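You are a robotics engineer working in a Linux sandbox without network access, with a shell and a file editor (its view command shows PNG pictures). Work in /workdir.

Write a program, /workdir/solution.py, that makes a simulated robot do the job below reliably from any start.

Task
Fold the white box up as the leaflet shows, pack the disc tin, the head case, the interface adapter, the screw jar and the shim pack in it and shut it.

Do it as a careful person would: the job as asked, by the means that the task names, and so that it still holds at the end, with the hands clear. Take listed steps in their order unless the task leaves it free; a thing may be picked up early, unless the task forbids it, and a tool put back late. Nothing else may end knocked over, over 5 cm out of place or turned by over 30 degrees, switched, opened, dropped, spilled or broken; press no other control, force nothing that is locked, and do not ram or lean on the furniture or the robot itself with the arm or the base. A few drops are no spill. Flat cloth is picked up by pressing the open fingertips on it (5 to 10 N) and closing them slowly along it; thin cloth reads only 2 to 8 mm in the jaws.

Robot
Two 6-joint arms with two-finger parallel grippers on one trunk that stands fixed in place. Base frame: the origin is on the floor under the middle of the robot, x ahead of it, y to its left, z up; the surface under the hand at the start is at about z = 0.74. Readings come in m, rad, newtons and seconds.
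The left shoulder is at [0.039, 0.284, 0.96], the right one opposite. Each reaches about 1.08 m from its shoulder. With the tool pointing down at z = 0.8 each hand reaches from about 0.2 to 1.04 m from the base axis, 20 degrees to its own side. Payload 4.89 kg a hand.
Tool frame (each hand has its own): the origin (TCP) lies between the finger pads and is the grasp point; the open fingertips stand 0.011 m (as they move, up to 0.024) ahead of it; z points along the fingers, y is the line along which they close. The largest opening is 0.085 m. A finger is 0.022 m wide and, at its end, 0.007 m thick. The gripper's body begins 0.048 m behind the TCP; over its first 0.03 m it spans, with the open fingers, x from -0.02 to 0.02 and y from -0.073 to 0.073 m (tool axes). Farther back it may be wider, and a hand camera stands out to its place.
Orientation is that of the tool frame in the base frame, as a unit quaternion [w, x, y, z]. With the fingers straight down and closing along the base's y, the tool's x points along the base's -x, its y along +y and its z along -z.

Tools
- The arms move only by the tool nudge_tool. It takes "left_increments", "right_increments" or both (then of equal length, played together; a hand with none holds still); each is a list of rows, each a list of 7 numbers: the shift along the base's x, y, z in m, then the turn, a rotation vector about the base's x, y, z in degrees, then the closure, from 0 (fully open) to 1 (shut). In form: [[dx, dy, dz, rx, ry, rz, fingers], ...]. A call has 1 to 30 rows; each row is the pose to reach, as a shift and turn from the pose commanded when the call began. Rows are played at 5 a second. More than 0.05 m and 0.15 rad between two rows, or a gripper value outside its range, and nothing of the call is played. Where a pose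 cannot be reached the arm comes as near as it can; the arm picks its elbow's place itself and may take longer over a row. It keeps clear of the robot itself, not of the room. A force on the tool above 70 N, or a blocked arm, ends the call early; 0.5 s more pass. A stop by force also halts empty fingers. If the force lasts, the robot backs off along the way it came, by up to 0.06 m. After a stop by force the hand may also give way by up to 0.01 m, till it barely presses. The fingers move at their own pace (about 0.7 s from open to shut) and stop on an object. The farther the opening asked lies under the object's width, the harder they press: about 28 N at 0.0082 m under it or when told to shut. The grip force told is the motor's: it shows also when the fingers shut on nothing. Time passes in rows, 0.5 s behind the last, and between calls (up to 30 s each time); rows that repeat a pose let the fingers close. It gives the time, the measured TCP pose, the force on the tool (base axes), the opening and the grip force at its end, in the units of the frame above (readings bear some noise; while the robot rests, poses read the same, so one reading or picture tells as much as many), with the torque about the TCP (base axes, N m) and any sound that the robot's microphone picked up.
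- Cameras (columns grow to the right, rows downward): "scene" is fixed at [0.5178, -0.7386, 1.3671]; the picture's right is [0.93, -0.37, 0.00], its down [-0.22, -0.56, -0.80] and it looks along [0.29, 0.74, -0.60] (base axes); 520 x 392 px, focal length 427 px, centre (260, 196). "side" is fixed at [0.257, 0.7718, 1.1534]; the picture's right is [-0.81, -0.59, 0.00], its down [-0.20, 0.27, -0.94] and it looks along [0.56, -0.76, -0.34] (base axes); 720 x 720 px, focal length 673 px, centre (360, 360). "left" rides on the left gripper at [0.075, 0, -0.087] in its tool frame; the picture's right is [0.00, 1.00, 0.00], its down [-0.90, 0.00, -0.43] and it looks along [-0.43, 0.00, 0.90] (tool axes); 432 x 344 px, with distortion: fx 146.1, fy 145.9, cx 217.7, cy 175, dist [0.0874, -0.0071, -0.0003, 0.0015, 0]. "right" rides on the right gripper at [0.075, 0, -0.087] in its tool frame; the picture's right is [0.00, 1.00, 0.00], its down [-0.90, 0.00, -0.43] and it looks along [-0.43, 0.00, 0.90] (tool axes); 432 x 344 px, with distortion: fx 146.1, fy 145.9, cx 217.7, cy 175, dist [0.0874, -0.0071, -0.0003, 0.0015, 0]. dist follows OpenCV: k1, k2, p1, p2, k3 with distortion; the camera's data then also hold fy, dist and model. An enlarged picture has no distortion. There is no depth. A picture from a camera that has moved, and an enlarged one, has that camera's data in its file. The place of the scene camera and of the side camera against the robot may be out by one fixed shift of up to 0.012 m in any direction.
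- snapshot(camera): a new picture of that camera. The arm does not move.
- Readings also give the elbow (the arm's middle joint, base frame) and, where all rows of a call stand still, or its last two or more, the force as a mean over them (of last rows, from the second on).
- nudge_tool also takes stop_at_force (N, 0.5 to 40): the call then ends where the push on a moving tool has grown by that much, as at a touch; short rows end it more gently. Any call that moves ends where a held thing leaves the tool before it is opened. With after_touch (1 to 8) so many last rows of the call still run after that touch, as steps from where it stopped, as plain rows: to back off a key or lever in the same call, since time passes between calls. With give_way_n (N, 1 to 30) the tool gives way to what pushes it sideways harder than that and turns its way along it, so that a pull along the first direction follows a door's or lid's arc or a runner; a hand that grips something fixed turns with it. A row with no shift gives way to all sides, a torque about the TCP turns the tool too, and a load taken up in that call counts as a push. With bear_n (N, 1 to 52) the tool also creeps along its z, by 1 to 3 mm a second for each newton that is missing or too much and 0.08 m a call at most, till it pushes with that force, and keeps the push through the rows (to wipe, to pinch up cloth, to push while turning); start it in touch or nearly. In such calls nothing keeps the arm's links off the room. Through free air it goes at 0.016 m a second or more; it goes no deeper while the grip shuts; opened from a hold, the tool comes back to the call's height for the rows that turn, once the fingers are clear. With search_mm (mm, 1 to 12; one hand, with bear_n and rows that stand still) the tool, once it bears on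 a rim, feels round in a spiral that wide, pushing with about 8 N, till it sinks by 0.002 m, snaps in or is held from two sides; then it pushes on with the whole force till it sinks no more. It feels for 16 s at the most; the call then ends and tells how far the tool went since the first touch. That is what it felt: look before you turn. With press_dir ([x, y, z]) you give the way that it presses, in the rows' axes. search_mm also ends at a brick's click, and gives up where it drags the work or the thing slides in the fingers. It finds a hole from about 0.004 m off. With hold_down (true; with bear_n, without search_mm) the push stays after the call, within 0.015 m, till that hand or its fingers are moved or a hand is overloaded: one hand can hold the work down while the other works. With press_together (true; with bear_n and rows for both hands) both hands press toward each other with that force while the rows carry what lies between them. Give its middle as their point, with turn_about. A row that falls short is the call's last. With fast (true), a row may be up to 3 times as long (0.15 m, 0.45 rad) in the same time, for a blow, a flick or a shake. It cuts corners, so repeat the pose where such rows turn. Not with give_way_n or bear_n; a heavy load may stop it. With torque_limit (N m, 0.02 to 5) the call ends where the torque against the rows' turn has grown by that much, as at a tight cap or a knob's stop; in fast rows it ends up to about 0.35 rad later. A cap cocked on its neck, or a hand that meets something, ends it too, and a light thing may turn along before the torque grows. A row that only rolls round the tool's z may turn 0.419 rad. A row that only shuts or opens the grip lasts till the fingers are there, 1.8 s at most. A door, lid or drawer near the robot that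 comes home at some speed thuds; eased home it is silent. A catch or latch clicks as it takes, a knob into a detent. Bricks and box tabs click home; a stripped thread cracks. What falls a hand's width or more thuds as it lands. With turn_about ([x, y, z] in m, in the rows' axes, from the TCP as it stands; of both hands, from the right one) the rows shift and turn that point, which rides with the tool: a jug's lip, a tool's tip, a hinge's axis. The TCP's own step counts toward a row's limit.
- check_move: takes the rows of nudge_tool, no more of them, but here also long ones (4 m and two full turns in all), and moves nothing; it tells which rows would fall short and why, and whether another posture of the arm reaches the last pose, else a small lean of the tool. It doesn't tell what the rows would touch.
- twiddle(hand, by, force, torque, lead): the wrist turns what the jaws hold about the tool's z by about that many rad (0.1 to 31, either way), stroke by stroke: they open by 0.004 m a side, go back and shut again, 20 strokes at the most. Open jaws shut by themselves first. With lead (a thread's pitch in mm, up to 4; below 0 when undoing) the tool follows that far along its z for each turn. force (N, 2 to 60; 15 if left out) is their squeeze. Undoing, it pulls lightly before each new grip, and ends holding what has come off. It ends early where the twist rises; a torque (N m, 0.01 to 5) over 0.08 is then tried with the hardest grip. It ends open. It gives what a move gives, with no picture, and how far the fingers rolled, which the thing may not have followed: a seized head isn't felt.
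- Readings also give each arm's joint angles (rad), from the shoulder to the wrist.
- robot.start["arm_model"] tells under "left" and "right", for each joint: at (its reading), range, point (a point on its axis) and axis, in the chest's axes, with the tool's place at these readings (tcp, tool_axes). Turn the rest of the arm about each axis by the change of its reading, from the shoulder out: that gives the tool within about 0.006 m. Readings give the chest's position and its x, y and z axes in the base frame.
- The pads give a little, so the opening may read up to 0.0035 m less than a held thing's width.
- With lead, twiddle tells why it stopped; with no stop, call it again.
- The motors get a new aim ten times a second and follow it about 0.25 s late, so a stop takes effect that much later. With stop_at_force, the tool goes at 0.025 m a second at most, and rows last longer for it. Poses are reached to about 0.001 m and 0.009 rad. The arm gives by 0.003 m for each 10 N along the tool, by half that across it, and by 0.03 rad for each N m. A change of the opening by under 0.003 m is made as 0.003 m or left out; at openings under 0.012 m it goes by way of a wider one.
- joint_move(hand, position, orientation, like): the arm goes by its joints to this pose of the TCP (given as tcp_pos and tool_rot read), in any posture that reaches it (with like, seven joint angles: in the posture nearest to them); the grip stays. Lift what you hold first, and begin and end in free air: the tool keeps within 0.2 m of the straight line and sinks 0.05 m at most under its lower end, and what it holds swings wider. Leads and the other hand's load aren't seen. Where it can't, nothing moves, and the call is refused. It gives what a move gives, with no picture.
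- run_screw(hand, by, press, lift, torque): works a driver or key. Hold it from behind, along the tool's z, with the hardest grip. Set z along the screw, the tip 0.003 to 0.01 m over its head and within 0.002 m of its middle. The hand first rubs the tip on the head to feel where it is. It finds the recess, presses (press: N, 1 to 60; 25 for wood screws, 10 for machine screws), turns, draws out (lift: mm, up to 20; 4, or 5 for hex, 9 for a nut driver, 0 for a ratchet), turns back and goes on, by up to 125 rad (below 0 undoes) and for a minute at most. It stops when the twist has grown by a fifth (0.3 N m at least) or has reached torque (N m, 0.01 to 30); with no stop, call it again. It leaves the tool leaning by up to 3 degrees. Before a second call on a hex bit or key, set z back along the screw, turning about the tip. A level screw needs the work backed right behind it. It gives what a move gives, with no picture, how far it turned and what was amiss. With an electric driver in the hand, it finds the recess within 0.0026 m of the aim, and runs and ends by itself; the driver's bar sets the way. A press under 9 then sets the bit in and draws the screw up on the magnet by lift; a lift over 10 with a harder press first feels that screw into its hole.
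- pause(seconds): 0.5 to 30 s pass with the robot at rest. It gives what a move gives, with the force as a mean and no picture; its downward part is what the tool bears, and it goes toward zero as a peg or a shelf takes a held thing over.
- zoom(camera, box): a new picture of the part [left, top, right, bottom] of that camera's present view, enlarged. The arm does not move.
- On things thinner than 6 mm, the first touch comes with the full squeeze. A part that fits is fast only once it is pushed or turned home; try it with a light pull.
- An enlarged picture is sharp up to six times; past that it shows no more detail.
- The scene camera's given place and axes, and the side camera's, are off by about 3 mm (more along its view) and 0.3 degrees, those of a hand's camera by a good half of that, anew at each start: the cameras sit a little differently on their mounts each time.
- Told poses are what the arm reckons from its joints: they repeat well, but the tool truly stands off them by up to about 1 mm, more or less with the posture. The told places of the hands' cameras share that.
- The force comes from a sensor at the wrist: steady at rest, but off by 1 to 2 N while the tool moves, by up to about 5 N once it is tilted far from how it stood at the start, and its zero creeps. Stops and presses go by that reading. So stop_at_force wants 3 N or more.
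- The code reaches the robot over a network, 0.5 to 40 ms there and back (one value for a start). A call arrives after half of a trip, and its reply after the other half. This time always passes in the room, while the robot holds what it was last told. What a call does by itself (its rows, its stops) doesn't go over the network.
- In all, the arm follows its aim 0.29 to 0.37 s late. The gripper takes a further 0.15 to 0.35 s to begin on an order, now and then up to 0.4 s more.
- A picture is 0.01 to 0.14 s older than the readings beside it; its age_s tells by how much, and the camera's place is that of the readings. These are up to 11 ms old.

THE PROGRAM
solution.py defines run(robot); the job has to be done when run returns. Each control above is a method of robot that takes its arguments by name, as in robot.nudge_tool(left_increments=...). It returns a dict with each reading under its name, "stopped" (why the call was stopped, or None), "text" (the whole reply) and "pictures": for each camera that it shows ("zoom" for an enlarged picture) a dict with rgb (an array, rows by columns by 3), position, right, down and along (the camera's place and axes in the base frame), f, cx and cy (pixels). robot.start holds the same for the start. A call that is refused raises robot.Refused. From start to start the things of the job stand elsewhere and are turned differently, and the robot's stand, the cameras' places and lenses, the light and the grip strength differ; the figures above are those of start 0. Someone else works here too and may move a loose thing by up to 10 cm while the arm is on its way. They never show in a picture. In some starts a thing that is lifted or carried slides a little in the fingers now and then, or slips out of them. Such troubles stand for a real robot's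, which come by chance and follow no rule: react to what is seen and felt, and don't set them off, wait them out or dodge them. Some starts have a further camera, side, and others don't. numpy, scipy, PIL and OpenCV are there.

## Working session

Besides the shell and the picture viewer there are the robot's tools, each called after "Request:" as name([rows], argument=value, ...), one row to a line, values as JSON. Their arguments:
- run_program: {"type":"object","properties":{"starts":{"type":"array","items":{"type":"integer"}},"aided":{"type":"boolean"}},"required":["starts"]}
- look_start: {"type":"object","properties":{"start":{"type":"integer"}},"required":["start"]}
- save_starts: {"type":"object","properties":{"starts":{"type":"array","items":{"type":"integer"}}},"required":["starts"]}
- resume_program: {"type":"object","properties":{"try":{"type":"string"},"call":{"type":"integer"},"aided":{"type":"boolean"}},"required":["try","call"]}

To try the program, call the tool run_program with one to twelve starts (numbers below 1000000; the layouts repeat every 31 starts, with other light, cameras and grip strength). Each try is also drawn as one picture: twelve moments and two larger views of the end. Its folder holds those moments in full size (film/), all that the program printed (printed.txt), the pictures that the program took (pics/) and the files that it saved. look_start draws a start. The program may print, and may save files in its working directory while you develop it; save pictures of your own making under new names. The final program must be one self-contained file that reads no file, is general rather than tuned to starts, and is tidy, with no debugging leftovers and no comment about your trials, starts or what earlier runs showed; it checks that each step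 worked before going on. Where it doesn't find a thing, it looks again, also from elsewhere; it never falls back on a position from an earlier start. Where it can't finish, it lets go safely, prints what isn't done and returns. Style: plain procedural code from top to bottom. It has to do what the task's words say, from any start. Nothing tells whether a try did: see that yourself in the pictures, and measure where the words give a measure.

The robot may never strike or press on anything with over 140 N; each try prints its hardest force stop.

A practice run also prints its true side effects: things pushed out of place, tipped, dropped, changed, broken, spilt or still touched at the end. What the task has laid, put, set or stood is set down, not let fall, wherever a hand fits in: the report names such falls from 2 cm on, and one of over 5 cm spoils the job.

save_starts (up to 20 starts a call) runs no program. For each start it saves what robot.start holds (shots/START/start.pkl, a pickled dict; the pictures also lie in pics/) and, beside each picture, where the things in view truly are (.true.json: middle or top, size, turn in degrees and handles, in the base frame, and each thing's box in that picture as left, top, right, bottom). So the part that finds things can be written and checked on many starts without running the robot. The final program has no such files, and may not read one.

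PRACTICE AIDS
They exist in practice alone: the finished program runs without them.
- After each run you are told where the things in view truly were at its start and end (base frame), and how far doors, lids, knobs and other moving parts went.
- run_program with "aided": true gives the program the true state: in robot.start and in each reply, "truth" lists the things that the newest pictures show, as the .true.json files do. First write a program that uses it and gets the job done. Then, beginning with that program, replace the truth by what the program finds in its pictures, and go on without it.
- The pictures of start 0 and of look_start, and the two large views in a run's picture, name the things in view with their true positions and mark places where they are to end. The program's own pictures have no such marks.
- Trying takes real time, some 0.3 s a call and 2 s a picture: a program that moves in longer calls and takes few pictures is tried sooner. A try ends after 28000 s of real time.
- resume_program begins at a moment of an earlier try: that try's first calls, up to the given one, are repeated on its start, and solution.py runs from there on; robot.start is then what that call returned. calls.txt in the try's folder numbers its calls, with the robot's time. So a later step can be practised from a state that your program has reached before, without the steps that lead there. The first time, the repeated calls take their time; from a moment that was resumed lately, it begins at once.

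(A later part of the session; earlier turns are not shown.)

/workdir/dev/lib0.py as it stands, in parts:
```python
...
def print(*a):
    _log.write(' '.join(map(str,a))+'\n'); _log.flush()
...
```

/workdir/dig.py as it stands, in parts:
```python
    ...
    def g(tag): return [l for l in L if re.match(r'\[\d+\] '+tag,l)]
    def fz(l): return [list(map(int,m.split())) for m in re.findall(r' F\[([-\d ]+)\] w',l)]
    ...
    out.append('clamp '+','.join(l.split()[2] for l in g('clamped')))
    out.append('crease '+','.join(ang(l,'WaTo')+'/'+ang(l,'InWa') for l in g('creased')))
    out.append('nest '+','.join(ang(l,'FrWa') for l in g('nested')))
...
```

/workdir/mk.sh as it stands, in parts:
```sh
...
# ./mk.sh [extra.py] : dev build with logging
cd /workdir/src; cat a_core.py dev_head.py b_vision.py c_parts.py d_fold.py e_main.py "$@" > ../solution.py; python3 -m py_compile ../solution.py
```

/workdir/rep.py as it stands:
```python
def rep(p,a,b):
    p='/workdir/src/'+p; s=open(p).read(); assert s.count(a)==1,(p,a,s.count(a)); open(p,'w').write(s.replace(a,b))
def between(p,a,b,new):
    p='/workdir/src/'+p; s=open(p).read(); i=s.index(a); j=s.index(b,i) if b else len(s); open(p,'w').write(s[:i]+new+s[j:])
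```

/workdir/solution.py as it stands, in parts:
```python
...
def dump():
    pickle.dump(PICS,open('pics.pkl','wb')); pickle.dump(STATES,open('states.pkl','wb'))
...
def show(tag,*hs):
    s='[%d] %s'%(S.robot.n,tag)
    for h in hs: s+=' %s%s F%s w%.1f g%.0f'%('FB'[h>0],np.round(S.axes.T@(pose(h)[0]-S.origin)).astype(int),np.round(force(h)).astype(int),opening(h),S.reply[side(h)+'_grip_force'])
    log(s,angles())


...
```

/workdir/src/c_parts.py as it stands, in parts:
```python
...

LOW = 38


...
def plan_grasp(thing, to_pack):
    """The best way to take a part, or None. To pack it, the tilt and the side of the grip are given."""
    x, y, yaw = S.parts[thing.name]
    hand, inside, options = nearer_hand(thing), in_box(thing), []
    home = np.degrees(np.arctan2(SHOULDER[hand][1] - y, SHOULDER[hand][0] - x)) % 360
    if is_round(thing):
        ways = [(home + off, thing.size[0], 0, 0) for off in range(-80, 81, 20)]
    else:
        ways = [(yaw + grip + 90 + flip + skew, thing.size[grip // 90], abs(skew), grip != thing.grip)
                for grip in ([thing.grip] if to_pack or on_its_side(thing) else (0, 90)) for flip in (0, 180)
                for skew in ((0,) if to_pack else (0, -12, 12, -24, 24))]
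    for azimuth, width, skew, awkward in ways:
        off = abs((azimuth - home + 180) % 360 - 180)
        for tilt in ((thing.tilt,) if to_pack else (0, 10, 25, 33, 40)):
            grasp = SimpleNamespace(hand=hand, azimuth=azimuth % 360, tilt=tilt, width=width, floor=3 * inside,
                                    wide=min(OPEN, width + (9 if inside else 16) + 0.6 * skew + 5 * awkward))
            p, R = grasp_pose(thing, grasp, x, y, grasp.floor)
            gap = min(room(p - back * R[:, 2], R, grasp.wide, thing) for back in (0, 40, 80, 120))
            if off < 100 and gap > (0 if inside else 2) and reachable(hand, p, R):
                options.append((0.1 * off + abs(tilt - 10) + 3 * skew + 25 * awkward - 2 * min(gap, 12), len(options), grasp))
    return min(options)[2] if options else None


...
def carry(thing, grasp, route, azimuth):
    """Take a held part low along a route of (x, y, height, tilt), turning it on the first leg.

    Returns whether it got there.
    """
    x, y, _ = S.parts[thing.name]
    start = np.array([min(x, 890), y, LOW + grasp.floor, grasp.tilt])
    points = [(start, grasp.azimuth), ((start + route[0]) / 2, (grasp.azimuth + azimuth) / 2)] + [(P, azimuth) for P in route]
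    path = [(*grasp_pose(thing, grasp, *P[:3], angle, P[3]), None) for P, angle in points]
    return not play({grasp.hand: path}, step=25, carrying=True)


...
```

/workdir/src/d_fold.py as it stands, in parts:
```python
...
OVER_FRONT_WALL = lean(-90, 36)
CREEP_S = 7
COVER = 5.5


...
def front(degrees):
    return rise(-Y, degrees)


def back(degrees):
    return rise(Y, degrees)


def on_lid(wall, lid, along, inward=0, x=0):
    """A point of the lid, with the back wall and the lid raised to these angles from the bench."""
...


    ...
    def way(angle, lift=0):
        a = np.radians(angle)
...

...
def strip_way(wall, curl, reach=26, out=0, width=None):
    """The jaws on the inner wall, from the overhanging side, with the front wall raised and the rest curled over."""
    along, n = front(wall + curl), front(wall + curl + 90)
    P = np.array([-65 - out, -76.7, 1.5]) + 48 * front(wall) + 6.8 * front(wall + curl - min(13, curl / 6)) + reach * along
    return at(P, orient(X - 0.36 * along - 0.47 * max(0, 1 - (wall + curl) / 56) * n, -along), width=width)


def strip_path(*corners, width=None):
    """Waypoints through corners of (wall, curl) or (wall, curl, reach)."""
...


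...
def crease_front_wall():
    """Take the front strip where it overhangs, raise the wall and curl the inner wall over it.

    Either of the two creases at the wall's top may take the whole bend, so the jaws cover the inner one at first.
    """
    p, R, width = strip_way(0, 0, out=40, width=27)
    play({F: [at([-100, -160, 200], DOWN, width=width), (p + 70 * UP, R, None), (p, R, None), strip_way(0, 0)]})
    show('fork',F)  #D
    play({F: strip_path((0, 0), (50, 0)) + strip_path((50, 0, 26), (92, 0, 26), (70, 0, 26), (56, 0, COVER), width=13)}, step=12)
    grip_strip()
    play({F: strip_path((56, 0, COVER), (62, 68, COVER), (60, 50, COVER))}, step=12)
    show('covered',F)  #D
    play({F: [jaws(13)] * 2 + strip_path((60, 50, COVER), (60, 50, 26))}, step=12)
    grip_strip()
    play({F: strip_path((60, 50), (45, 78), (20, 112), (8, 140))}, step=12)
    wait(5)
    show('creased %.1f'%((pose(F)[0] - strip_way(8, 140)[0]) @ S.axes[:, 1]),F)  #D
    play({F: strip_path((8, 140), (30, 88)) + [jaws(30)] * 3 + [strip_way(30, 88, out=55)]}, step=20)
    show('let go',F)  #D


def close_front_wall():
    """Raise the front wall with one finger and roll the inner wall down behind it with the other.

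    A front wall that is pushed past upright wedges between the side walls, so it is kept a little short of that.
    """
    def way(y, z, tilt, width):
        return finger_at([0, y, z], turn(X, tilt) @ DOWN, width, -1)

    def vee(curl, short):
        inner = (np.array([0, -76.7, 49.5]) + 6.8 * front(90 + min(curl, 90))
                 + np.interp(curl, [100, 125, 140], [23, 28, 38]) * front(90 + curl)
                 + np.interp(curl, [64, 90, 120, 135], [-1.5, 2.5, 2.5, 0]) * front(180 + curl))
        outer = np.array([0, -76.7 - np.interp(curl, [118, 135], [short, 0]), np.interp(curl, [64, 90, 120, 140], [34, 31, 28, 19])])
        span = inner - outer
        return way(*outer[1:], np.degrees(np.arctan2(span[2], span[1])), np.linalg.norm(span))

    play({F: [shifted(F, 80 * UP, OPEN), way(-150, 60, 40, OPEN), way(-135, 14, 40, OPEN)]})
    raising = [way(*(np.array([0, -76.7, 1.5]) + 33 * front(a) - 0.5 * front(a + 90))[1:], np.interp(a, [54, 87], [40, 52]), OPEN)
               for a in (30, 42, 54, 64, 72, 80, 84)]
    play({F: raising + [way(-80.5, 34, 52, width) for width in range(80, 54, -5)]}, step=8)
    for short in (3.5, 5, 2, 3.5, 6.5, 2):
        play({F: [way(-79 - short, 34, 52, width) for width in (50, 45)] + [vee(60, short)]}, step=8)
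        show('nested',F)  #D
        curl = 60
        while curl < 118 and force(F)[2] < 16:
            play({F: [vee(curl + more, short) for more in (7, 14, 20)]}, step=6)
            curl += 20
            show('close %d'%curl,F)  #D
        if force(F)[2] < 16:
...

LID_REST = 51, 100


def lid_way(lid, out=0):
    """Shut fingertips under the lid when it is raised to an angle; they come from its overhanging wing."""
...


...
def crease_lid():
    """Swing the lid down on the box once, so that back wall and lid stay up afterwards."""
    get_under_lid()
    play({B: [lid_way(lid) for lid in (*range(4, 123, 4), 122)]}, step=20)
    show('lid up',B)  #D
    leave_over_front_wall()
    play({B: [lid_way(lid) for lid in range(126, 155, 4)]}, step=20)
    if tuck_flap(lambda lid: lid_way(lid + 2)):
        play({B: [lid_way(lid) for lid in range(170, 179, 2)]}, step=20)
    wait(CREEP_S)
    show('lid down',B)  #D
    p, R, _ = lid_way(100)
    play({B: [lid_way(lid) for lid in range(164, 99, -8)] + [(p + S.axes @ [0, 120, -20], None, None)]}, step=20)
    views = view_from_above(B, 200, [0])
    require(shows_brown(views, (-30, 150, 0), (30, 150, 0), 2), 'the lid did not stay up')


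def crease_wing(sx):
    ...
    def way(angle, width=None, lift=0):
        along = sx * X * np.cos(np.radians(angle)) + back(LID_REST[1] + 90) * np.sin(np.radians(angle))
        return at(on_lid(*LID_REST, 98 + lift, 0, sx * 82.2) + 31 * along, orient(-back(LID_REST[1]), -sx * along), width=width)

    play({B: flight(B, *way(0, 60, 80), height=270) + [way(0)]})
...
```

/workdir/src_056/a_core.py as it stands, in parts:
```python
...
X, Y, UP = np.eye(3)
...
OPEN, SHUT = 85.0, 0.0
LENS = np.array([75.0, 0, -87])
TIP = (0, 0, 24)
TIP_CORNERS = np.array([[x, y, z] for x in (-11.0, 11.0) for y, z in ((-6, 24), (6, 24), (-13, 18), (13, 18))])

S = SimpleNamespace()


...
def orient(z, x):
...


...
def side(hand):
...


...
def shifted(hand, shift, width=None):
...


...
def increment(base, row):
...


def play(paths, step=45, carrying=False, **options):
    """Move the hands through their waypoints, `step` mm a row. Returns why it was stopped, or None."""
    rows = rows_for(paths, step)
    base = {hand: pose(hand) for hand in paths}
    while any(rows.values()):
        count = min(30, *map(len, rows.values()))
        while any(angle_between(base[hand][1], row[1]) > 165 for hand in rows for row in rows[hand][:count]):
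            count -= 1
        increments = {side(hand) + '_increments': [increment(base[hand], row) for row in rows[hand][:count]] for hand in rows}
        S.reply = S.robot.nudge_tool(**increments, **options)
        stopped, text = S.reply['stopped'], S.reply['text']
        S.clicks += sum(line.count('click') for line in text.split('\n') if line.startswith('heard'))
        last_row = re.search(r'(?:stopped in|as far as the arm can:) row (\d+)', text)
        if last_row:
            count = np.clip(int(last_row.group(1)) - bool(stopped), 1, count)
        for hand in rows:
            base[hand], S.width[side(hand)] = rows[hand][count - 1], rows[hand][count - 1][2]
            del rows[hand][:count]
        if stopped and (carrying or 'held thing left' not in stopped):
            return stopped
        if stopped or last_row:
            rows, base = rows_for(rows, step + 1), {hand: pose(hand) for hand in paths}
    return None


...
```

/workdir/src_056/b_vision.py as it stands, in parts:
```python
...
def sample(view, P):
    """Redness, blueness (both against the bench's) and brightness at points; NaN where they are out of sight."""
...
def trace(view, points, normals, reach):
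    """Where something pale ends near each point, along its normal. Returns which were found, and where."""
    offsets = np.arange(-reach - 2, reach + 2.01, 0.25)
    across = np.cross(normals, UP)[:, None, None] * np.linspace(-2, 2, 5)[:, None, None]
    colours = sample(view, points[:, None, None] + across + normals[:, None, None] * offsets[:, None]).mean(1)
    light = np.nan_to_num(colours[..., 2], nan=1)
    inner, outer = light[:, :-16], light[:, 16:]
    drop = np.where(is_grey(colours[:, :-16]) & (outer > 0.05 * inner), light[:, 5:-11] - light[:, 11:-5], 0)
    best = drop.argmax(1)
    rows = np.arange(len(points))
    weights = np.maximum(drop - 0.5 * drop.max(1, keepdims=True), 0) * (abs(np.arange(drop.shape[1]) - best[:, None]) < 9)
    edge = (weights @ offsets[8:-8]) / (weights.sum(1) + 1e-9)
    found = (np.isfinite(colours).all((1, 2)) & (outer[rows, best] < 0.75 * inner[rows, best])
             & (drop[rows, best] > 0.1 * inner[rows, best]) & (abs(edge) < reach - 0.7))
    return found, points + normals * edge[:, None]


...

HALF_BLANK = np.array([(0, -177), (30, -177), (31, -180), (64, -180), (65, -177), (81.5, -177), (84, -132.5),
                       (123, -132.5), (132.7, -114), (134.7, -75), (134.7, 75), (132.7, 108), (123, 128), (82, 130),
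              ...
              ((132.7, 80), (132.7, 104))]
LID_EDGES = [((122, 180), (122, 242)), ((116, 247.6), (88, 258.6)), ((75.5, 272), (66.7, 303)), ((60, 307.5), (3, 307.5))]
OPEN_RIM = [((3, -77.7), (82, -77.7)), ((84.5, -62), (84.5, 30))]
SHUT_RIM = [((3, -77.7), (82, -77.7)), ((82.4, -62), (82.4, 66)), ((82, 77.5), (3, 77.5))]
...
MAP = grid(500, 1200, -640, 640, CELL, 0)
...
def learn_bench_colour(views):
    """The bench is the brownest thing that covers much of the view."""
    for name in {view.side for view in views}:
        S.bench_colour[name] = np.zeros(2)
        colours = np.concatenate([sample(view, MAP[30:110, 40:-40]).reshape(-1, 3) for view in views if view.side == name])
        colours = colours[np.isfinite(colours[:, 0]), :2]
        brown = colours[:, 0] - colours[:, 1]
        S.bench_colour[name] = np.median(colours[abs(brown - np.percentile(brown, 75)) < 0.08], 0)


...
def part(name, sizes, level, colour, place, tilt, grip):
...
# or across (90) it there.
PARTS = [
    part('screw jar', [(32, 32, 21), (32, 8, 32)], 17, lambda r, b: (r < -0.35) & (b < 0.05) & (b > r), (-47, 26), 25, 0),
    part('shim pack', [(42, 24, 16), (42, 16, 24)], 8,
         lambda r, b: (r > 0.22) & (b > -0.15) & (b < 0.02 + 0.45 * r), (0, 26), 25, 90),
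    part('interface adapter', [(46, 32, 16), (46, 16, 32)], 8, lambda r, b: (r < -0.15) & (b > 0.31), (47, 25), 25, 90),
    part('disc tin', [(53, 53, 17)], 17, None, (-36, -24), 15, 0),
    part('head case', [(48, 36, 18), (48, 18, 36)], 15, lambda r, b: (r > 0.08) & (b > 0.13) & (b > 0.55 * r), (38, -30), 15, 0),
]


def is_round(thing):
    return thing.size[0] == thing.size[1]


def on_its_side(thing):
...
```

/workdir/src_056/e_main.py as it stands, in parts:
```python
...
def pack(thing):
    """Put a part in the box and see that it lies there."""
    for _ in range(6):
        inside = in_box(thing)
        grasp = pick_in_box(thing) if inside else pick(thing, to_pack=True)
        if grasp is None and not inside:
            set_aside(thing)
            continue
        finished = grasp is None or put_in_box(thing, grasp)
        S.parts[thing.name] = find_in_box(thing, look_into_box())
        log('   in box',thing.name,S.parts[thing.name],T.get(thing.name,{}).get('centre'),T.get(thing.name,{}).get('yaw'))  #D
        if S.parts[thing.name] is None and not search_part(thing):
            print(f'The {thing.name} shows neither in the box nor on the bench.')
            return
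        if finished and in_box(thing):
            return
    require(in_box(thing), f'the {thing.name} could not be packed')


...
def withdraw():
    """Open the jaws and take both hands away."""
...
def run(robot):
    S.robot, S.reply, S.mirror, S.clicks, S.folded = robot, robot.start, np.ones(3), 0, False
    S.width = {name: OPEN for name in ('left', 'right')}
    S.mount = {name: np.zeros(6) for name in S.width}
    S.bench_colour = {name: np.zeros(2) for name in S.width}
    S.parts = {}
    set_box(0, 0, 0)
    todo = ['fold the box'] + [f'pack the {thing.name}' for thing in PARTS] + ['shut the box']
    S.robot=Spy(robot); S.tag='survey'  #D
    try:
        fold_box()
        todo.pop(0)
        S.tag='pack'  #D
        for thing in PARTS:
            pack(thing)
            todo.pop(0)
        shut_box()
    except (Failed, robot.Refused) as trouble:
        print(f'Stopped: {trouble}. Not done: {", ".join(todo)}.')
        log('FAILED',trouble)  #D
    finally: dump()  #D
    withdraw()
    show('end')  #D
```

```bash
cd /workdir && python3 - <<'E'
from rep import *
rep('a_core.py',"""        increments = {side(hand) + '_increments': [increment(base[hand], row) for row in rows[hand][:count]] for hand in rows}
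""","""        increments = {side(hand) + '_increments': [increment(base[hand], row) for row in rows[hand][:count]]
                      for hand in rows}
""")
rep('a_core.py',"""LENS = np.array([75.0, 0, -87])
TIP = (0, 0, 24)
""","""
# In the tool's axes: the hand camera, the end of the shut fingers and the corners of that end.
LENS = np.array([75.0, 0, -87])
TIP = (0, 0, 24)
""")
rep('a_core.py',"""S = SimpleNamespace()
""","""# All that is known so far: the robot's last reply, the box's place, the parts' places and the map of the bench.
S = SimpleNamespace()
""")
rep('b_vision.py',"""    weights = np.maximum(drop - 0.5 * drop.max(1, keepdims=True), 0) * (abs(np.arange(drop.shape[1]) - best[:, None]) < 9)
""","""    near_best = abs(np.arange(drop.shape[1]) - best[:, None]) < 9
    weights = np.maximum(drop - 0.5 * drop.max(1, keepdims=True), 0) * near_best
""")
rep('b_vision.py',"""((75.5, 272), (66.7, 303)), ((60, 307.5), (3, 307.5))]""","""((75.5, 272), (66.7, 303)),
             ((60, 307.5), (3, 307.5))]""")
rep('b_vision.py',"""HALF_BLANK = np.array(""","""# The outline of the flat blank and some edges of the box, in the box frame; each stands for its mirror image, too.
HALF_BLANK = np.array(""")
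rep('b_vision.py',"""        colours = np.concatenate([sample(view, MAP[30:110, 40:-40]).reshape(-1, 3) for view in views if view.side == name])
""","""        colours = np.array([sample(view, MAP[30:110, 40:-40]) for view in views if view.side == name]).reshape(-1, 3)
""")
between('b_vision.py',"PARTS = [","def is_round(thing):","""PARTS = [
    part('screw jar', [(32, 32, 21), (32, 8, 32)], 17,
         lambda r, b: (r < -0.35) & (b < 0.05) & (b > r), (-47, 26), 25, 0),
    part('shim pack', [(42, 24, 16), (42, 16, 24)], 8,
         lambda r, b: (r > 0.22) & (b > -0.15) & (b < 0.02 + 0.45 * r), (0, 26), 25, 90),
    part('interface adapter', [(46, 32, 16), (46, 16, 32)], 8,
         lambda r, b: (r < -0.15) & (b > 0.31), (47, 25), 25, 90),
    part('disc tin', [(53, 53, 17)], 17, None, (-36, -24), 15, 0),
    part('head case', [(48, 36, 18), (48, 18, 36)], 15,
         lambda r, b: (r > 0.08) & (b > 0.13) & (b > 0.55 * r), (38, -30), 15, 0),
]


""")
rep('c_parts.py',"""                options.append((0.1 * off + abs(tilt - 10) + 3 * skew + 25 * awkward - 2 * min(gap, 12), len(options), grasp))
""","""                cost = 0.1 * off + abs(tilt - 10) + 3 * skew + 25 * awkward - 2 * min(gap, 12)
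                options.append((cost, len(options), grasp))
""")
rep('c_parts.py',"""    points = [(start, grasp.azimuth), ((start + route[0]) / 2, (grasp.azimuth + azimuth) / 2)] + [(P, azimuth) for P in route]
""","""    points = [(start, grasp.azimuth), ((start + route[0]) / 2, (grasp.azimuth + azimuth) / 2)]
    points += [(P, azimuth) for P in route]
""")
rep('c_parts.py',"LOW = 38\n","LOW = 38  # height at which a part is carried\n")
rep('d_fold.py',"CREEP_S = 7\nCOVER = 5.5\n","CREEP_S = 7  # seconds for which a crease is held bent, so that it springs back less\nCOVER = 5.5  # place on the inner wall at which the pads cover its crease\n")
rep('d_fold.py',"LID_REST = 51, 100\n","LID_REST = 51, 100  # angles from the bench to which the creased back wall and lid spring back\n")
rep('d_fold.py',"""    P = np.array([-65 - out, -76.7, 1.5]) + 48 * front(wall) + 6.8 * front(wall + curl - min(13, curl / 6)) + reach * along
    return at(P, orient(X - 0.36 * along - 0.47 * max(0, 1 - (wall + curl) / 56) * n, -along), width=width)
""","""    crease = np.array([-65 - out, -76.7, 1.5]) + 48 * front(wall) + 6.8 * front(wall + curl - min(13, curl / 6))
    R = orient(X - 0.36 * along - 0.47 * max(0, 1 - (wall + curl) / 56) * n, -along)
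    return at(crease + reach * along, R, width=width)
""")
rep('d_fold.py',"""    play({F: strip_path((0, 0), (50, 0)) + strip_path((50, 0, 26), (92, 0, 26), (70, 0, 26), (56, 0, COVER), width=13)}, step=12)
""","""    play({F: strip_path((0, 0), (50, 0))
          + strip_path((50, 0, 26), (92, 0, 26), (70, 0, 26), (56, 0, COVER), width=13)}, step=12)
""")
rep('d_fold.py',"""        outer = np.array([0, -76.7 - np.interp(curl, [118, 135], [short, 0]), np.interp(curl, [64, 90, 120, 140], [34, 31, 28, 19])])
""","""        outer = np.array([0, -76.7 - np.interp(curl, [118, 135], [short, 0]),
                          np.interp(curl, [64, 90, 120, 140], [34, 31, 28, 19])])
""")
rep('d_fold.py',"""    play({F: [shifted(F, 80 * UP, OPEN), way(-150, 60, 40, OPEN), way(-135, 14, 40, OPEN)]})
    raising = [way(*(np.array([0, -76.7, 1.5]) + 33 * front(a) - 0.5 * front(a + 90))[1:], np.interp(a, [54, 87], [40, 52]), OPEN)
               for a in (30, 42, 54, 64, 72, 80, 84)]
    play({F: raising + [way(-80.5, 34, 52, width) for width in range(80, 54, -5)]}, step=8)
""","""    def raising(wall):
        _, y, z = np.array([0, -76.7, 1.5]) + 33 * front(wall) - 0.5 * front(wall + 90)
        return way(y, z, np.interp(wall, [54, 87], [40, 52]), OPEN)

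    play({F: [shifted(F, 80 * UP, OPEN), way(-150, 60, 40, OPEN), way(-135, 14, 40, OPEN)]})
    play({F: [raising(wall) for wall in (30, 42, 54, 64, 72, 80, 84)]
          + [way(-80.5, 34, 52, width) for width in range(80, 54, -5)]}, step=8)
""")
rep('d_fold.py',"""    A front wall that is pushed past upright wedges between the side walls, so it is kept a little short of that.
""","""    A front wall that is pushed past upright wedges between the side walls, so it is kept a little short of that.
    Where the inner wall lands on an ear, the fingers back off and roll it again.
""")
rep('d_fold.py',"""        return at(on_lid(*LID_REST, 98 + lift, 0, sx * 82.2) + 31 * along, orient(-back(LID_REST[1]), -sx * along), width=width)
""","""        P = on_lid(*LID_REST, 98 + lift, 0, sx * 82.2) + 31 * along
        return at(P, orient(-back(LID_REST[1]), -sx * along), width=width)
""")
rep('e_main.py',"""            print(f'The {thing.name} shows neither in the box nor on the bench.')""","""            print(f'The {thing.name} shows neither in the box nor on the bench; it may not be packed.')""")
rep('e_main.py',"""    finally: dump()  #D
    withdraw()
    show('end')  #D
""","""    finally:
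        withdraw()
        show('end'); dump()  #D
""")
E
python3 final.py; cat > lint.py <<'E'
import ast,re
s=open('/workdir/solution.py').read(); t=ast.parse(s)
names=[n.id for n in ast.walk(t) if isinstance(n,ast.Name) and isinstance(n.ctx,ast.Load)]
for n in t.body:
    if isinstance(n,(ast.FunctionDef,ast.ClassDef)) and n.name not in names: print('unused',n.name)
    if isinstance(n,ast.Assign):
        for x in ast.walk(n.targets[0]):
            if isinstance(x,ast.Name) and x.id not in names: print('unused',x.id)
for f in ast.walk(t):
    if isinstance(f,ast.FunctionDef):
        L={n.id for n in ast.walk(f) if isinstance(n,ast.Name) and isinstance(n.ctx,ast.Load)}
        St={n.id for n in ast.walk(f) if isinstance(n,ast.Name) and isinstance(n.ctx,ast.Store)}|{a.arg for a in f.args.args}
        if St-L-{'_'}: print(f.name,St-L-{'_'})
at=re.findall(r'S\.(\w+)',s); print({a:at.count(a) for a in set(at)})
E
python3 lint.py; ./mk.sh x_dry.py; python3 dry.py 1 2>&1 | tail -15
```

```text
1527 lines; longest 120
unused run
crease_lid {'R'}
{'folded': 5, 'from_leaflet': 2, 'edge': 8, 'parts': 21, 'from_work': 3, 'origin': 8, 'reply': 9, 'axes': 14, 'mirror': 13, 'mount': 7, 'box': 17, 'bench': 5, 'bench_colour': 4, 'width': 5, 'robot': 6, 'clicks': 6}
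layout 1
  aside shim pack [ 614. -242.   46.]
  aside head case [949. 269.  97.]
call 66 fold_far_side:1070<fold_sides rows 16 {'l reach': 9}
call 90 fold_ear:1124<fold_ears rows 21 {'hands': 10}
call 112 crease_front_wall:1183<fold_box rows 19 {'r joint4': 2}
call 113 crease_front_wall:1185<fold_box rows 19 {'r joint4': 9}
calls 352 time 695
```

```bash
cd /workdir && python3 - <<'E'
from rep import *
rep('d_fold.py',"""    p, R, _ = lid_way(100)
    play({B: [lid_way(lid) for lid in range(164, 99, -8)] + [(p + S.axes @ [0, 120, -20], None, None)]}, step=20)
""","""    clear = lid_way(100)[0] + S.axes @ [0, 120, -20]
    play({B: [lid_way(lid) for lid in range(164, 99, -8)] + [(clear, None, None)]}, step=20)
""")
s=open('dig.py').read()
s=s.replace("""    out.append('crease '""","""    out.append('rel '+','.join(str(fz(l)[1][1]) for l in g('released')))
    out.append('crease '""")
open('dig.py','w').write(s)
E
./mk.sh; python3 -c "
for k in range(12): n=31*(100+7*k)+[33%31,15,1,4,30,27,5,9,13,20,24,7][k]; print(n,n%31)" | tr '\n' ';'
```

```text
3102 2;3332 15;3535 1;3755 4;3998 30;4212 27;4407 5;4628 9;4849 13;5073 20;5294 24;5494 7;
```

Request:
run_program(starts=[3102,3332,3535,3755,3998,4212,4407,4628,4849,5073,5294,5494], aided=true)

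```text
start 3102: the program ran to its end; ended at 754 s after 440 calls; force stops 0; side effects: none; picture: runs/059_start3102/film.png
truly, at the start (base frame, m): white box middle [0.814, -0.032, 0.741], turned 11.0 degrees; disc tin middle [0.944, 0.458, 0.748], turned -34.0 degrees; white box inside top [0.814, -0.03, 0.743], turned 11.0 degrees; head case middle [0.847, 0.373, 0.749], turned -40.0 degrees; interface adapter middle [0.727, -0.248, 0.748], turned -129.0 degrees; screw jar middle [0.638, -0.214, 0.75], turned 103.0 degrees; shim pack middle [0.687, -0.37, 0.748], turned 154.0 degrees; white box left lid wing middle [0.676, 0.144, 0.741], turned to 0.0 degrees (shut 90.0, open 0.0); white box left back ear middle [0.686, 0.045, 0.741], turned to 0.0 degrees (shut 90.0, open 0.0); white box lid flap middle [0.758, 0.25, 0.741], turned to 0.0 degrees (shut 90.0, open 0.0); white box lid middle [0.775, 0.161, 0.741], turned to 0.0 degrees (shut 90.0, open 0.0); white box back wall middle [0.794, 0.067, 0.741], turned to -0.0 degrees (shut 90.0, open 0.0); white box left side middle [0.705, -0.053, 0.741], turned to 0.0 degrees (shut 90.0, open 0.0); white box right lid wing middle [0.873, 0.183, 0.741], turned to 0.0 degrees (shut 90.0, open 0.0); white box right back ear middle [0.903, 0.088, 0.741], turned to 0.0 degrees (shut 90.0, open 0.0); white box left front ear middle [0.726, -0.154, 0.741], turned to -0.0 degrees (shut 90.0, open 0.0)
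truly, at the end (base frame, m): white box middle [0.703, -0.006, 0.741], turned 0.0 degrees; disc tin middle [0.668, -0.029, 0.751], turned 53.0 degrees; white box inside top [0.703, -0.004, 0.743], turned 0.0 degrees; head case middle [0.741, -0.037, 0.752], turned -1.0 degrees; interface adapter middle [0.751, 0.015, 0.751], turned -90.0 degrees; screw jar middle [0.658, 0.019, 0.753], turned 167.0 degrees; shim pack middle [0.704, 0.019, 0.751], turned -91.0 degrees; white box left front ear middle [0.645, -0.079, 0.766], turned to 89.6 degrees (shut 90.0, open 0.0); white box wall top middle [0.703, -0.079, 0.79], turned to 90.1 degrees (shut 90.0, open 0.0); white box left back ear middle [0.643, 0.065, 0.766], turned to 95.1 degrees (shut 90.0, open 0.0); white box front wall middle [0.703, -0.082, 0.766], turned to 89.4 degrees (shut 90.0, open 0.0); white box inner wall middle [0.703, -0.075, 0.766], turned to 89.1 degrees (shut 90.0, open 0.0); white box back wall middle [0.703, 0.071, 0.766], turned to 90.6 degrees (shut 90.0, open 0.0); white box lid flap middle [0.703, -0.069, 0.763], turned to 96.9 degrees (shut 90.0, open 0.0); white box right front ear middle [0.76, -0.079, 0.766], turned to 89.6 degrees (shut 90.0, open 0.0)
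truly, parts that move: white box left lid wing turns from 90 (shut) to 0 (open) degrees: 0 at the start, -7.5 to 95.6 on the way, 87.8 at the end; white box left back ear turns from 90 (shut) to 0 (open) degrees: 0 at the start, -6.1 to 162.6 on the way, 95.1 at the end; white box lid flap turns from 90 (shut) to 0 (open) degrees: 0 at the start, 0 to 164 on the way, 96.9 at the end; white box lid turns from 90 (shut) to 0 (open) degrees: 0 at the start, -1.3 to 92.1 on the way, 92.1 at the end; white box back wall turns from 90 (shut) to 0 (open) degrees: -0 at the start, -1 to 90.7 on the way, 90.6 at the end; white box left side turns from 90 (shut) to 0 (open) degrees: 0 at the start, 0 to 137.5 on the way, 89.9 at the end; white box right lid wing turns from 90 (shut) to 0 (open) degrees: 0 at the start, -7.5 to 92.8 on the way, 87.8 at the end; white box right back ear turns from 90 (shut) to 0 (open) degrees: 0 at the start, -5.2 to 167.6 on the way, 98.1 at the end

start 3332: the program ran to its end; ended at 745 s after 441 calls; force stops 0; side effects: none; picture: runs/059_start3332/film.png
truly, at the start (base frame, m): white box middle [0.82, -0.133, 0.741], turned 1.0 degrees; disc tin middle [0.725, 0.357, 0.748], turned 4.0 degrees; white box inside top [0.82, -0.131, 0.743], turned 1.0 degrees; head case middle [0.875, 0.404, 0.749], turned 98.0 degrees; interface adapter middle [0.638, 0.059, 0.748], turned -77.0 degrees; screw jar middle [0.675, -0.361, 0.75], turned 124.0 degrees; shim pack middle [0.963, -0.306, 0.748], turned -142.0 degrees; white box left front ear middle [0.711, -0.238, 0.741], turned to -0.0 degrees (shut 90.0, open 0.0); white box left side middle [0.709, -0.135, 0.741], turned to 0.0 degrees (shut 90.0, open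 0.0); white box inner wall middle [0.823, -0.288, 0.741], turned to 0.0 degrees (shut 90.0, open 0.0); white box wall top middle [0.822, -0.261, 0.741], turned to -0.0 degrees (shut 90.0, open 0.0); white box front wall middle [0.821, -0.234, 0.741], turned to -0.0 degrees (shut 90.0, open 0.0); white box left lid wing middle [0.715, 0.064, 0.741], turned to 0.0 degrees (shut 90.0, open 0.0); white box left back ear middle [0.707, -0.035, 0.741], turned to 0.0 degrees (shut 90.0, open 0.0); white box lid flap middle [0.814, 0.154, 0.741], turned to 0.0 degrees (shut 90.0, open 0.0); white box lid middle [0.816, 0.063, 0.741], turned to 0.0 degrees (shut 90.0, open 0.0)
truly, at the end (base frame, m): white box middle [0.7, -0.009, 0.741], turned -1.0 degrees; disc tin middle [0.668, -0.032, 0.751], turned 96.0 degrees; white box inside top [0.7, -0.007, 0.743], turned -1.0 degrees; head case middle [0.74, -0.041, 0.752], turned 178.0 degrees; interface adapter middle [0.75, 0.016, 0.751], turned 89.0 degrees; screw jar middle [0.657, 0.015, 0.753], turned -152.0 degrees; shim pack middle [0.703, 0.016, 0.751], turned -91.0 degrees; white box left front ear middle [0.642, -0.081, 0.766], turned to 89.6 degrees (shut 90.0, open 0.0); white box wall top middle [0.699, -0.082, 0.789], turned to 90.7 degrees (shut 90.0, open 0.0); white box front wall middle [0.699, -0.086, 0.766], turned to 89.4 degrees (shut 90.0, open 0.0); white box left back ear middle [0.642, 0.063, 0.765], turned to 96.4 degrees (shut 90.0, open 0.0); white box inner wall middle [0.699, -0.078, 0.766], turned to 88.4 degrees (shut 90.0, open 0.0); white box lid flap middle [0.699, -0.073, 0.765], turned to 96.8 degrees (shut 90.0, open 0.0); white box back wall middle [0.702, 0.068, 0.766], turned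 to 90.7 degrees (shut 90.0, open 0.0); white box right front ear middle [0.756, -0.083, 0.766], turned to 89.6 degrees (shut 90.0, open 0.0)
truly, parts that move: white box left front ear turns from 90 (shut) to 0 (open) degrees: -0 at the start, -4.1 to 146.6 on the way, 89.6 at the end; white box left side turns from 90 (shut) to 0 (open) degrees: 0 at the start, 0 to 136.5 on the way, 90 at the end; white box inner wall turns from 90 (shut) to 0 (open) degrees: 0 at the start, 0 to 109.1 on the way, 88.4 at the end; white box wall top turns from 90 (shut) to 0 (open) degrees: -0 at the start, -0 to 122 on the way, 90.7 at the end; white box front wall turns from 90 (shut) to 0 (open) degrees: -0 at the start, -0 to 89.9 on the way, 89.4 at the end; white box left lid wing turns from 90 (shut) to 0 (open) degrees: 0 at the start, -7.5 to 94.4 on the way, 87.8 at the end; white box left back ear turns from 90 (shut) to 0 (open) degrees: 0 at the start, -4.1 to 165.2 on the way, 96.4 at the end; white box lid flap turns from 90 (shut) to 0 (open) degrees: 0 at the start, 0 to 163.6 on the way, 96.8 at the end

start 3535: the program ran to its end; ended at 753 s after 451 calls; force stops 0; side effects: none; picture: runs/059_start3535/film.png
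truly, at the start (base frame, m): white box middle [0.762, -0.059, 0.741], turned -4.0 degrees; disc tin middle [0.851, 0.344, 0.748], turned -104.0 degrees; white box inside top [0.762, -0.057, 0.743], turned -4.0 degrees; head case middle [0.949, 0.269, 0.749], turned 97.0 degrees; interface adapter middle [0.648, -0.348, 0.748], turned -95.0 degrees; screw jar middle [0.916, -0.324, 0.75], turned 75.0 degrees; shim pack middle [0.614, -0.242, 0.748], turned 46.0 degrees; white box left front ear middle [0.645, -0.154, 0.741], turned to -0.0 degrees (shut 90.0, open 0.0); white box inner wall middle [0.752, -0.214, 0.741], turned to 0.0 degrees (shut 90.0, open 0.0); white box left lid wing middle [0.676, 0.146, 0.741], turned to 0.0 degrees (shut 90.0, open 0.0); white box wall top middle [0.754, -0.187, 0.741], turned to -0.0 degrees (shut 90.0, open 0.0); white box left back ear middle [0.659, 0.048, 0.741], turned to 0.0 degrees (shut 90.0, open 0.0); white box front wall middle [0.755, -0.16, 0.741], turned to -0.0 degrees (shut 90.0, open 0.0); white box lid middle [0.775, 0.137, 0.741], turned to 0.0 degrees (shut 90.0, open 0.0); white box lid flap middle [0.782, 0.227, 0.741], turned to 0.0 degrees (shut 90.0, open 0.0); white box back wall middle [0.769, 0.041, 0.741], turned to -0.0 degrees (shut 90.0, open 0.0)
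truly, at the end (base frame, m): white box middle [0.7, -0.008, 0.741], turned -1.0 degrees; disc tin middle [0.666, -0.031, 0.751], turned -4.0 degrees; white box inside top [0.7, -0.006, 0.743], turned -1.0 degrees; head case middle [0.739, -0.041, 0.752], turned 178.0 degrees; interface adapter middle [0.749, 0.012, 0.751], turned -91.0 degrees; screw jar middle [0.654, 0.017, 0.753], turned 158.0 degrees; shim pack middle [0.702, 0.017, 0.751], turned 90.0 degrees; white box left front ear middle [0.641, -0.08, 0.766], turned to 89.6 degrees (shut 90.0, open 0.0); white box wall top middle [0.698, -0.081, 0.79], turned to 90.2 degrees (shut 90.0, open 0.0); white box front wall middle [0.698, -0.085, 0.766], turned to 89.4 degrees (shut 90.0, open 0.0); white box left back ear middle [0.641, 0.064, 0.766], turned to 96.0 degrees (shut 90.0, open 0.0); white box inner wall middle [0.698, -0.078, 0.766], turned to 89.0 degrees (shut 90.0, open 0.0); white box lid flap middle [0.699, -0.072, 0.765], turned to 97.2 degrees (shut 90.0, open 0.0); white box back wall middle [0.701, 0.068, 0.766], turned to 90.7 degrees (shut 90.0, open 0.0); white box right front ear middle [0.756, -0.082, 0.766], turned to 89.6 degrees (shut 90.0, open 0.0)
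truly, parts that move: white box left front ear turns from 90 (shut) to 0 (open) degrees: -0 at the start, -4.5 to 146.5 on the way, 89.6 at the end; white box inner wall turns from 90 (shut) to 0 (open) degrees: 0 at the start, 0 to 108.6 on the way, 89 at the end; white box left lid wing turns from 90 (shut) to 0 (open) degrees: 0 at the start, -6.9 to 93.1 on the way, 87.8 at the end; white box wall top turns from 90 (shut) to 0 (open) degrees: -0 at the start, -0 to 125.1 on the way, 90.2 at the end; white box left back ear turns from 90 (shut) to 0 (open) degrees: 0 at the start, -4.4 to 164.3 on the way, 96 at the end; white box front wall turns from 90 (shut) to 0 (open) degrees: -0 at the start, -0 to 90.2 on the way, 89.4 at the end; white box lid turns from 90 (shut) to 0 (open) degrees: 0 at the start, -1.5 to 91.2 on the way, 91.2 at the end; white box lid flap turns from 90 (shut) to 0 (open) degrees: 0 at the start, -0.1 to 164.2 on the way, 97.2 at the end

start 3755: the program ran to its end; ended at 813 s after 498 calls; force stops 0; side effects: none; picture: runs/059_start3755/film.png
truly, at the start (base frame, m): white box middle [0.804, 0.019, 0.741], turned 10.0 degrees; disc tin middle [0.755, 0.422, 0.748], turned 50.0 degrees; white box inside top [0.803, 0.021, 0.743], turned 10.0 degrees; head case middle [0.619, 0.041, 0.749], turned 84.0 degrees; interface adapter middle [1.079, -0.212, 0.748], turned 35.0 degrees; screw jar middle [0.626, -0.118, 0.75], turned -96.0 degrees; shim pack middle [0.697, -0.254, 0.748], turned -159.0 degrees; white box left lid wing middle [0.669, 0.197, 0.741], turned to 0.0 degrees (shut 90.0, open 0.0); white box left back ear middle [0.677, 0.098, 0.741], turned to 0.0 degrees (shut 90.0, open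 0.0); white box lid middle [0.768, 0.213, 0.741], turned to 0.0 degrees (shut 90.0, open 0.0); white box lid flap middle [0.752, 0.302, 0.741], turned to 0.0 degrees (shut 90.0, open 0.0); white box back wall middle [0.786, 0.119, 0.741], turned to -0.0 degrees (shut 90.0, open 0.0); white box left side middle [0.695, 0.0, 0.741], turned to 0.0 degrees (shut 90.0, open 0.0); white box left front ear middle [0.713, -0.101, 0.741], turned to -0.0 degrees (shut 90.0, open 0.0); white box right lid wing middle [0.867, 0.234, 0.741], turned to 0.0 degrees (shut 90.0, open 0.0); white box right back ear middle [0.894, 0.138, 0.741], turned to 0.0 degrees (shut 90.0, open 0.0)
truly, at the end (base frame, m): white box middle [0.701, -0.009, 0.741], turned -1.0 degrees; disc tin middle [0.667, -0.032, 0.751], turned 171.0 degrees; white box inside top [0.701, -0.007, 0.743], turned -1.0 degrees; head case middle [0.74, -0.041, 0.752], turned 179.0 degrees; interface adapter middle [0.749, 0.015, 0.751], turned 89.0 degrees; screw jar middle [0.656, 0.015, 0.753], turned -41.0 degrees; shim pack middle [0.702, 0.016, 0.751], turned -91.0 degrees; white box left front ear middle [0.643, -0.082, 0.766], turned to 89.6 degrees (shut 90.0, open 0.0); white box wall top middle [0.7, -0.083, 0.79], turned to 90.1 degrees (shut 90.0, open 0.0); white box front wall middle [0.7, -0.086, 0.766], turned to 89.4 degrees (shut 90.0, open 0.0); white box left back ear middle [0.642, 0.062, 0.766], turned to 96.1 degrees (shut 90.0, open 0.0); white box inner wall middle [0.7, -0.079, 0.766], turned to 89.1 degrees (shut 90.0, open 0.0); white box lid flap middle [0.7, -0.073, 0.765], turned to 96.9 degrees (shut 90.0, open 0.0); white box back wall middle [0.702, 0.067, 0.766], turned to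 90.7 degrees (shut 90.0, open 0.0); white box right front ear middle [0.758, -0.083, 0.766], turned to 89.6 degrees (shut 90.0, open 0.0)
truly, parts that move: white box left lid wing turns from 90 (shut) to 0 (open) degrees: 0 at the start, -7.5 to 93.6 on the way, 87.8 at the end; white box left back ear turns from 90 (shut) to 0 (open) degrees: 0 at the start, -6.7 to 164.4 on the way, 96.1 at the end; white box lid turns from 90 (shut) to 0 (open) degrees: 0 at the start, -1.3 to 91.2 on the way, 91.2 at the end; white box lid flap turns from 90 (shut) to 0 (open) degrees: 0 at the start, -0.2 to 164.3 on the way, 96.9 at the end; white box back wall turns from 90 (shut) to 0 (open) degrees: -0 at the start, -0.9 to 90.7 on the way, 90.7 at the end; white box left side turns from 90 (shut) to 0 (open) degrees: 0 at the start, 0 to 137.7 on the way, 89.6 at the end; white box left front ear turns from 90 (shut) to 0 (open) degrees: -0 at the start, -6.7 to 147.3 on the way, 89.6 at the end; white box right lid wing turns from 90 (shut) to 0 (open) degrees: 0 at the start, -1.3 to 90.3 on the way, 87.7 at the end

start 3998: the program ran to its end; ended at 990 s after 656 calls; force stops 0; side effects: none; picture: runs/059_start3998/film.png
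truly, at the start (base frame, m): white box middle [0.764, -0.063, 0.741], turned 151.0 degrees; disc tin middle [0.806, 0.284, 0.748], turned -18.0 degrees; white box inside top [0.763, -0.064, 0.743], turned 151.0 degrees; head case middle [0.945, 0.385, 0.749], turned 106.0 degrees; interface adapter middle [0.692, -0.41, 0.748], turned 177.0 degrees; screw jar middle [0.764, -0.405, 0.75], turned 140.0 degrees; shim pack middle [0.875, -0.229, 0.748], turned -1.0 degrees; white box lid flap middle [0.624, -0.314, 0.741], turned to 0.0 degrees (shut 90.0, open 0.0); white box left lid wing middle [0.754, -0.286, 0.741], turned to 0.0 degrees (shut 90.0, open 0.0); white box lid middle [0.668, -0.234, 0.741], turned to 0.0 degrees (shut 90.0, open 0.0); white box right lid wing middle [0.579, -0.188, 0.741], turned to 0.0 degrees (shut 90.0, open 0.0); white box left back ear middle [0.811, -0.204, 0.741], turned to 0.0 degrees (shut 90.0, open 0.0); white box back wall middle [0.715, -0.151, 0.741], turned to -0.0 degrees (shut 90.0, open 0.0); white box right front ear middle [0.717, 0.081, 0.741], turned to -0.0 degrees (shut 90.0, open 0.0); white box right back ear middle [0.618, -0.097, 0.741], turned to 0.0 degrees (shut 90.0, open 0.0); white box right side middle [0.667, -0.009, 0.741], turned to 0.0 degrees (shut 90.0, open 0.0)
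truly, at the end (base frame, m): white box middle [0.648, 0.006, 0.741], turned -176.0 degrees; disc tin middle [0.612, 0.026, 0.751], turned -93.0 degrees; white box inside top [0.648, 0.004, 0.743], turned -176.0 degrees; head case middle [0.685, 0.04, 0.752], turned 4.0 degrees; interface adapter middle [0.698, -0.01, 0.751], turned 94.0 degrees; screw jar middle [0.604, -0.021, 0.753], turned 51.0 degrees; shim pack middle [0.651, -0.017, 0.751], turned -86.0 degrees; white box wall top middle [0.643, 0.08, 0.79], turned to 89.8 degrees (shut 90.0, open 0.0); white box right front ear middle [0.586, 0.076, 0.766], turned to 89.6 degrees (shut 90.0, open 0.0); white box front wall middle [0.643, 0.083, 0.766], turned to 89.4 degrees (shut 90.0, open 0.0); white box right back ear middle [0.593, -0.068, 0.766], turned to 96.0 degrees (shut 90.0, open 0.0); white box inner wall middle [0.644, 0.076, 0.766], turned to 89.3 degrees (shut 90.0, open 0.0); white box back wall middle [0.653, -0.07, 0.766], turned to 90.6 degrees (shut 90.0, open 0.0); white box lid flap middle [0.644, 0.069, 0.763], turned to 98.2 degrees (shut 90.0, open 0.0); white box left front ear middle [0.701, 0.083, 0.766], turned to 89.6 degrees (shut 90.0, open 0.0); white box left back ear middle [0.712, -0.059, 0.766], turned to 97.4 degrees (shut 90.0, open 0.0)
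truly, parts that move: white box lid flap turns from 90 (shut) to 0 (open) degrees: 0 at the start, -0.2 to 165.6 on the way, 98.2 at the end; white box left lid wing turns from 90 (shut) to 0 (open) degrees: 0 at the start, -1.3 to 91 on the way, 87.8 at the end; white box lid turns from 90 (shut) to 0 (open) degrees: 0 at the start, -1.6 to 92.3 on the way, 92.3 at the end; white box right lid wing turns from 90 (shut) to 0 (open) degrees: 0 at the start, -7.7 to 94.4 on the way, 87.8 at the end; white box left back ear turns from 90 (shut) to 0 (open) degrees: 0 at the start, -4.2 to 166.8 on the way, 97.4 at the end; white box back wall turns from 90 (shut) to 0 (open) degrees: -0 at the start, -0.9 to 90.7 on the way, 90.6 at the end; white box right front ear turns from 90 (shut) to 0 (open) degrees: -0 at the start, -4.5 to 146.9 on the way, 89.6 at the end; white box right back ear turns from 90 (shut) to 0 (open) degrees: 0 at the start, -4.5 to 164.6 on the way, 96 at the end
Stopped: the lid did not shut. Not done: shut the box.

start 4212: the program ran to its end; ended at 832 s after 523 calls; force stops 0; side effects: none; picture: runs/059_start4212/film.png
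truly, at the start (base frame, m): white box middle [0.727, 0.172, 0.741], turned -152.0 degrees; disc tin middle [0.85, 0.417, 0.748], turned 40.0 degrees; white box inside top [0.727, 0.171, 0.743], turned -152.0 degrees; head case middle [1.059, 0.333, 0.749], turned 168.0 degrees; interface adapter middle [0.734, -0.263, 0.748], turned 131.0 degrees; screw jar middle [0.651, -0.06, 0.75], turned -19.0 degrees; shim pack middle [0.65, -0.185, 0.748], turned -69.0 degrees; white box inner wall middle [0.655, 0.31, 0.741], turned to 0.0 degrees (shut 90.0, open 0.0); white box right lid wing middle [0.73, -0.051, 0.741], turned to 0.0 degrees (shut 90.0, open 0.0); white box wall top middle [0.667, 0.286, 0.741], turned to -0.0 degrees (shut 90.0, open 0.0); white box right front ear middle [0.581, 0.212, 0.741], turned to -0.0 degrees (shut 90.0, open 0.0); white box front wall middle [0.68, 0.262, 0.741], turned to -0.0 degrees (shut 90.0, open 0.0); white box right back ear middle [0.675, 0.032, 0.741], turned to 0.0 degrees (shut 90.0, open 0.0); white box lid flap middle [0.86, -0.082, 0.741], turned to 0.0 degrees (shut 90.0, open 0.0); white box left front ear middle [0.777, 0.314, 0.741], turned to -0.0 degrees (shut 90.0, open 0.0); white box right side middle [0.628, 0.121, 0.741], turned to 0.0 degrees (shut 90.0, open 0.0)
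truly, at the end (base frame, m): white box middle [0.709, 0.012, 0.741], turned -178.0 degrees; disc tin middle [0.674, 0.033, 0.751], turned -47.0 degrees; white box inside top [0.709, 0.01, 0.743], turned -178.0 degrees; head case middle [0.747, 0.047, 0.752], turned -176.0 degrees; interface adapter middle [0.759, -0.004, 0.751], turned 94.0 degrees; screw jar middle [0.663, -0.014, 0.753], turned -140.0 degrees; shim pack middle [0.711, -0.012, 0.751], turned -87.0 degrees; white box right front ear middle [0.649, 0.083, 0.766], turned to 89.6 degrees (shut 90.0, open 0.0); white box wall top middle [0.706, 0.085, 0.789], turned to 90.9 degrees (shut 90.0, open 0.0); white box front wall middle [0.706, 0.089, 0.766], turned to 89.4 degrees (shut 90.0, open 0.0); white box inner wall middle [0.706, 0.082, 0.766], turned to 88.2 degrees (shut 90.0, open 0.0); white box right back ear middle [0.652, -0.061, 0.765], turned to 95.9 degrees (shut 90.0, open 0.0); white box lid flap middle [0.706, 0.076, 0.763], turned to 95.3 degrees (shut 90.0, open 0.0); white box back wall middle [0.711, -0.064, 0.766], turned to 90.7 degrees (shut 90.0, open 0.0); white box left front ear middle [0.763, 0.087, 0.766], turned to 89.6 degrees (shut 90.0, open 0.0)
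truly, parts that move: white box inner wall turns from 90 (shut) to 0 (open) degrees: 0 at the start, 0 to 109.2 on the way, 88.2 at the end; white box right lid wing turns from 90 (shut) to 0 (open) degrees: 0 at the start, -7.3 to 94.6 on the way, 87.8 at the end; white box wall top turns from 90 (shut) to 0 (open) degrees: -0 at the start, -0 to 124.6 on the way, 90.9 at the end; white box right front ear turns from 90 (shut) to 0 (open) degrees: -0 at the start, -5.1 to 147.5 on the way, 89.6 at the end; white box front wall turns from 90 (shut) to 0 (open) degrees: -0 at the start, -0 to 90 on the way, 89.4 at the end; white box right back ear turns from 90 (shut) to 0 (open) degrees: 0 at the start, -5 to 164.8 on the way, 95.9 at the end; white box lid flap turns from 90 (shut) to 0 (open) degrees: 0 at the start, -0.2 to 161.2 on the way, 95.3 at the end; white box left front ear turns from 90 (shut) to 0 (open) degrees: -0 at the start, -2.8 to 147.3 on the way, 89.6 at the end

start 4407: the program ran to its end; ended at 768 s after 443 calls; force stops 0; side effects: none; picture: runs/059_start4407/film.png
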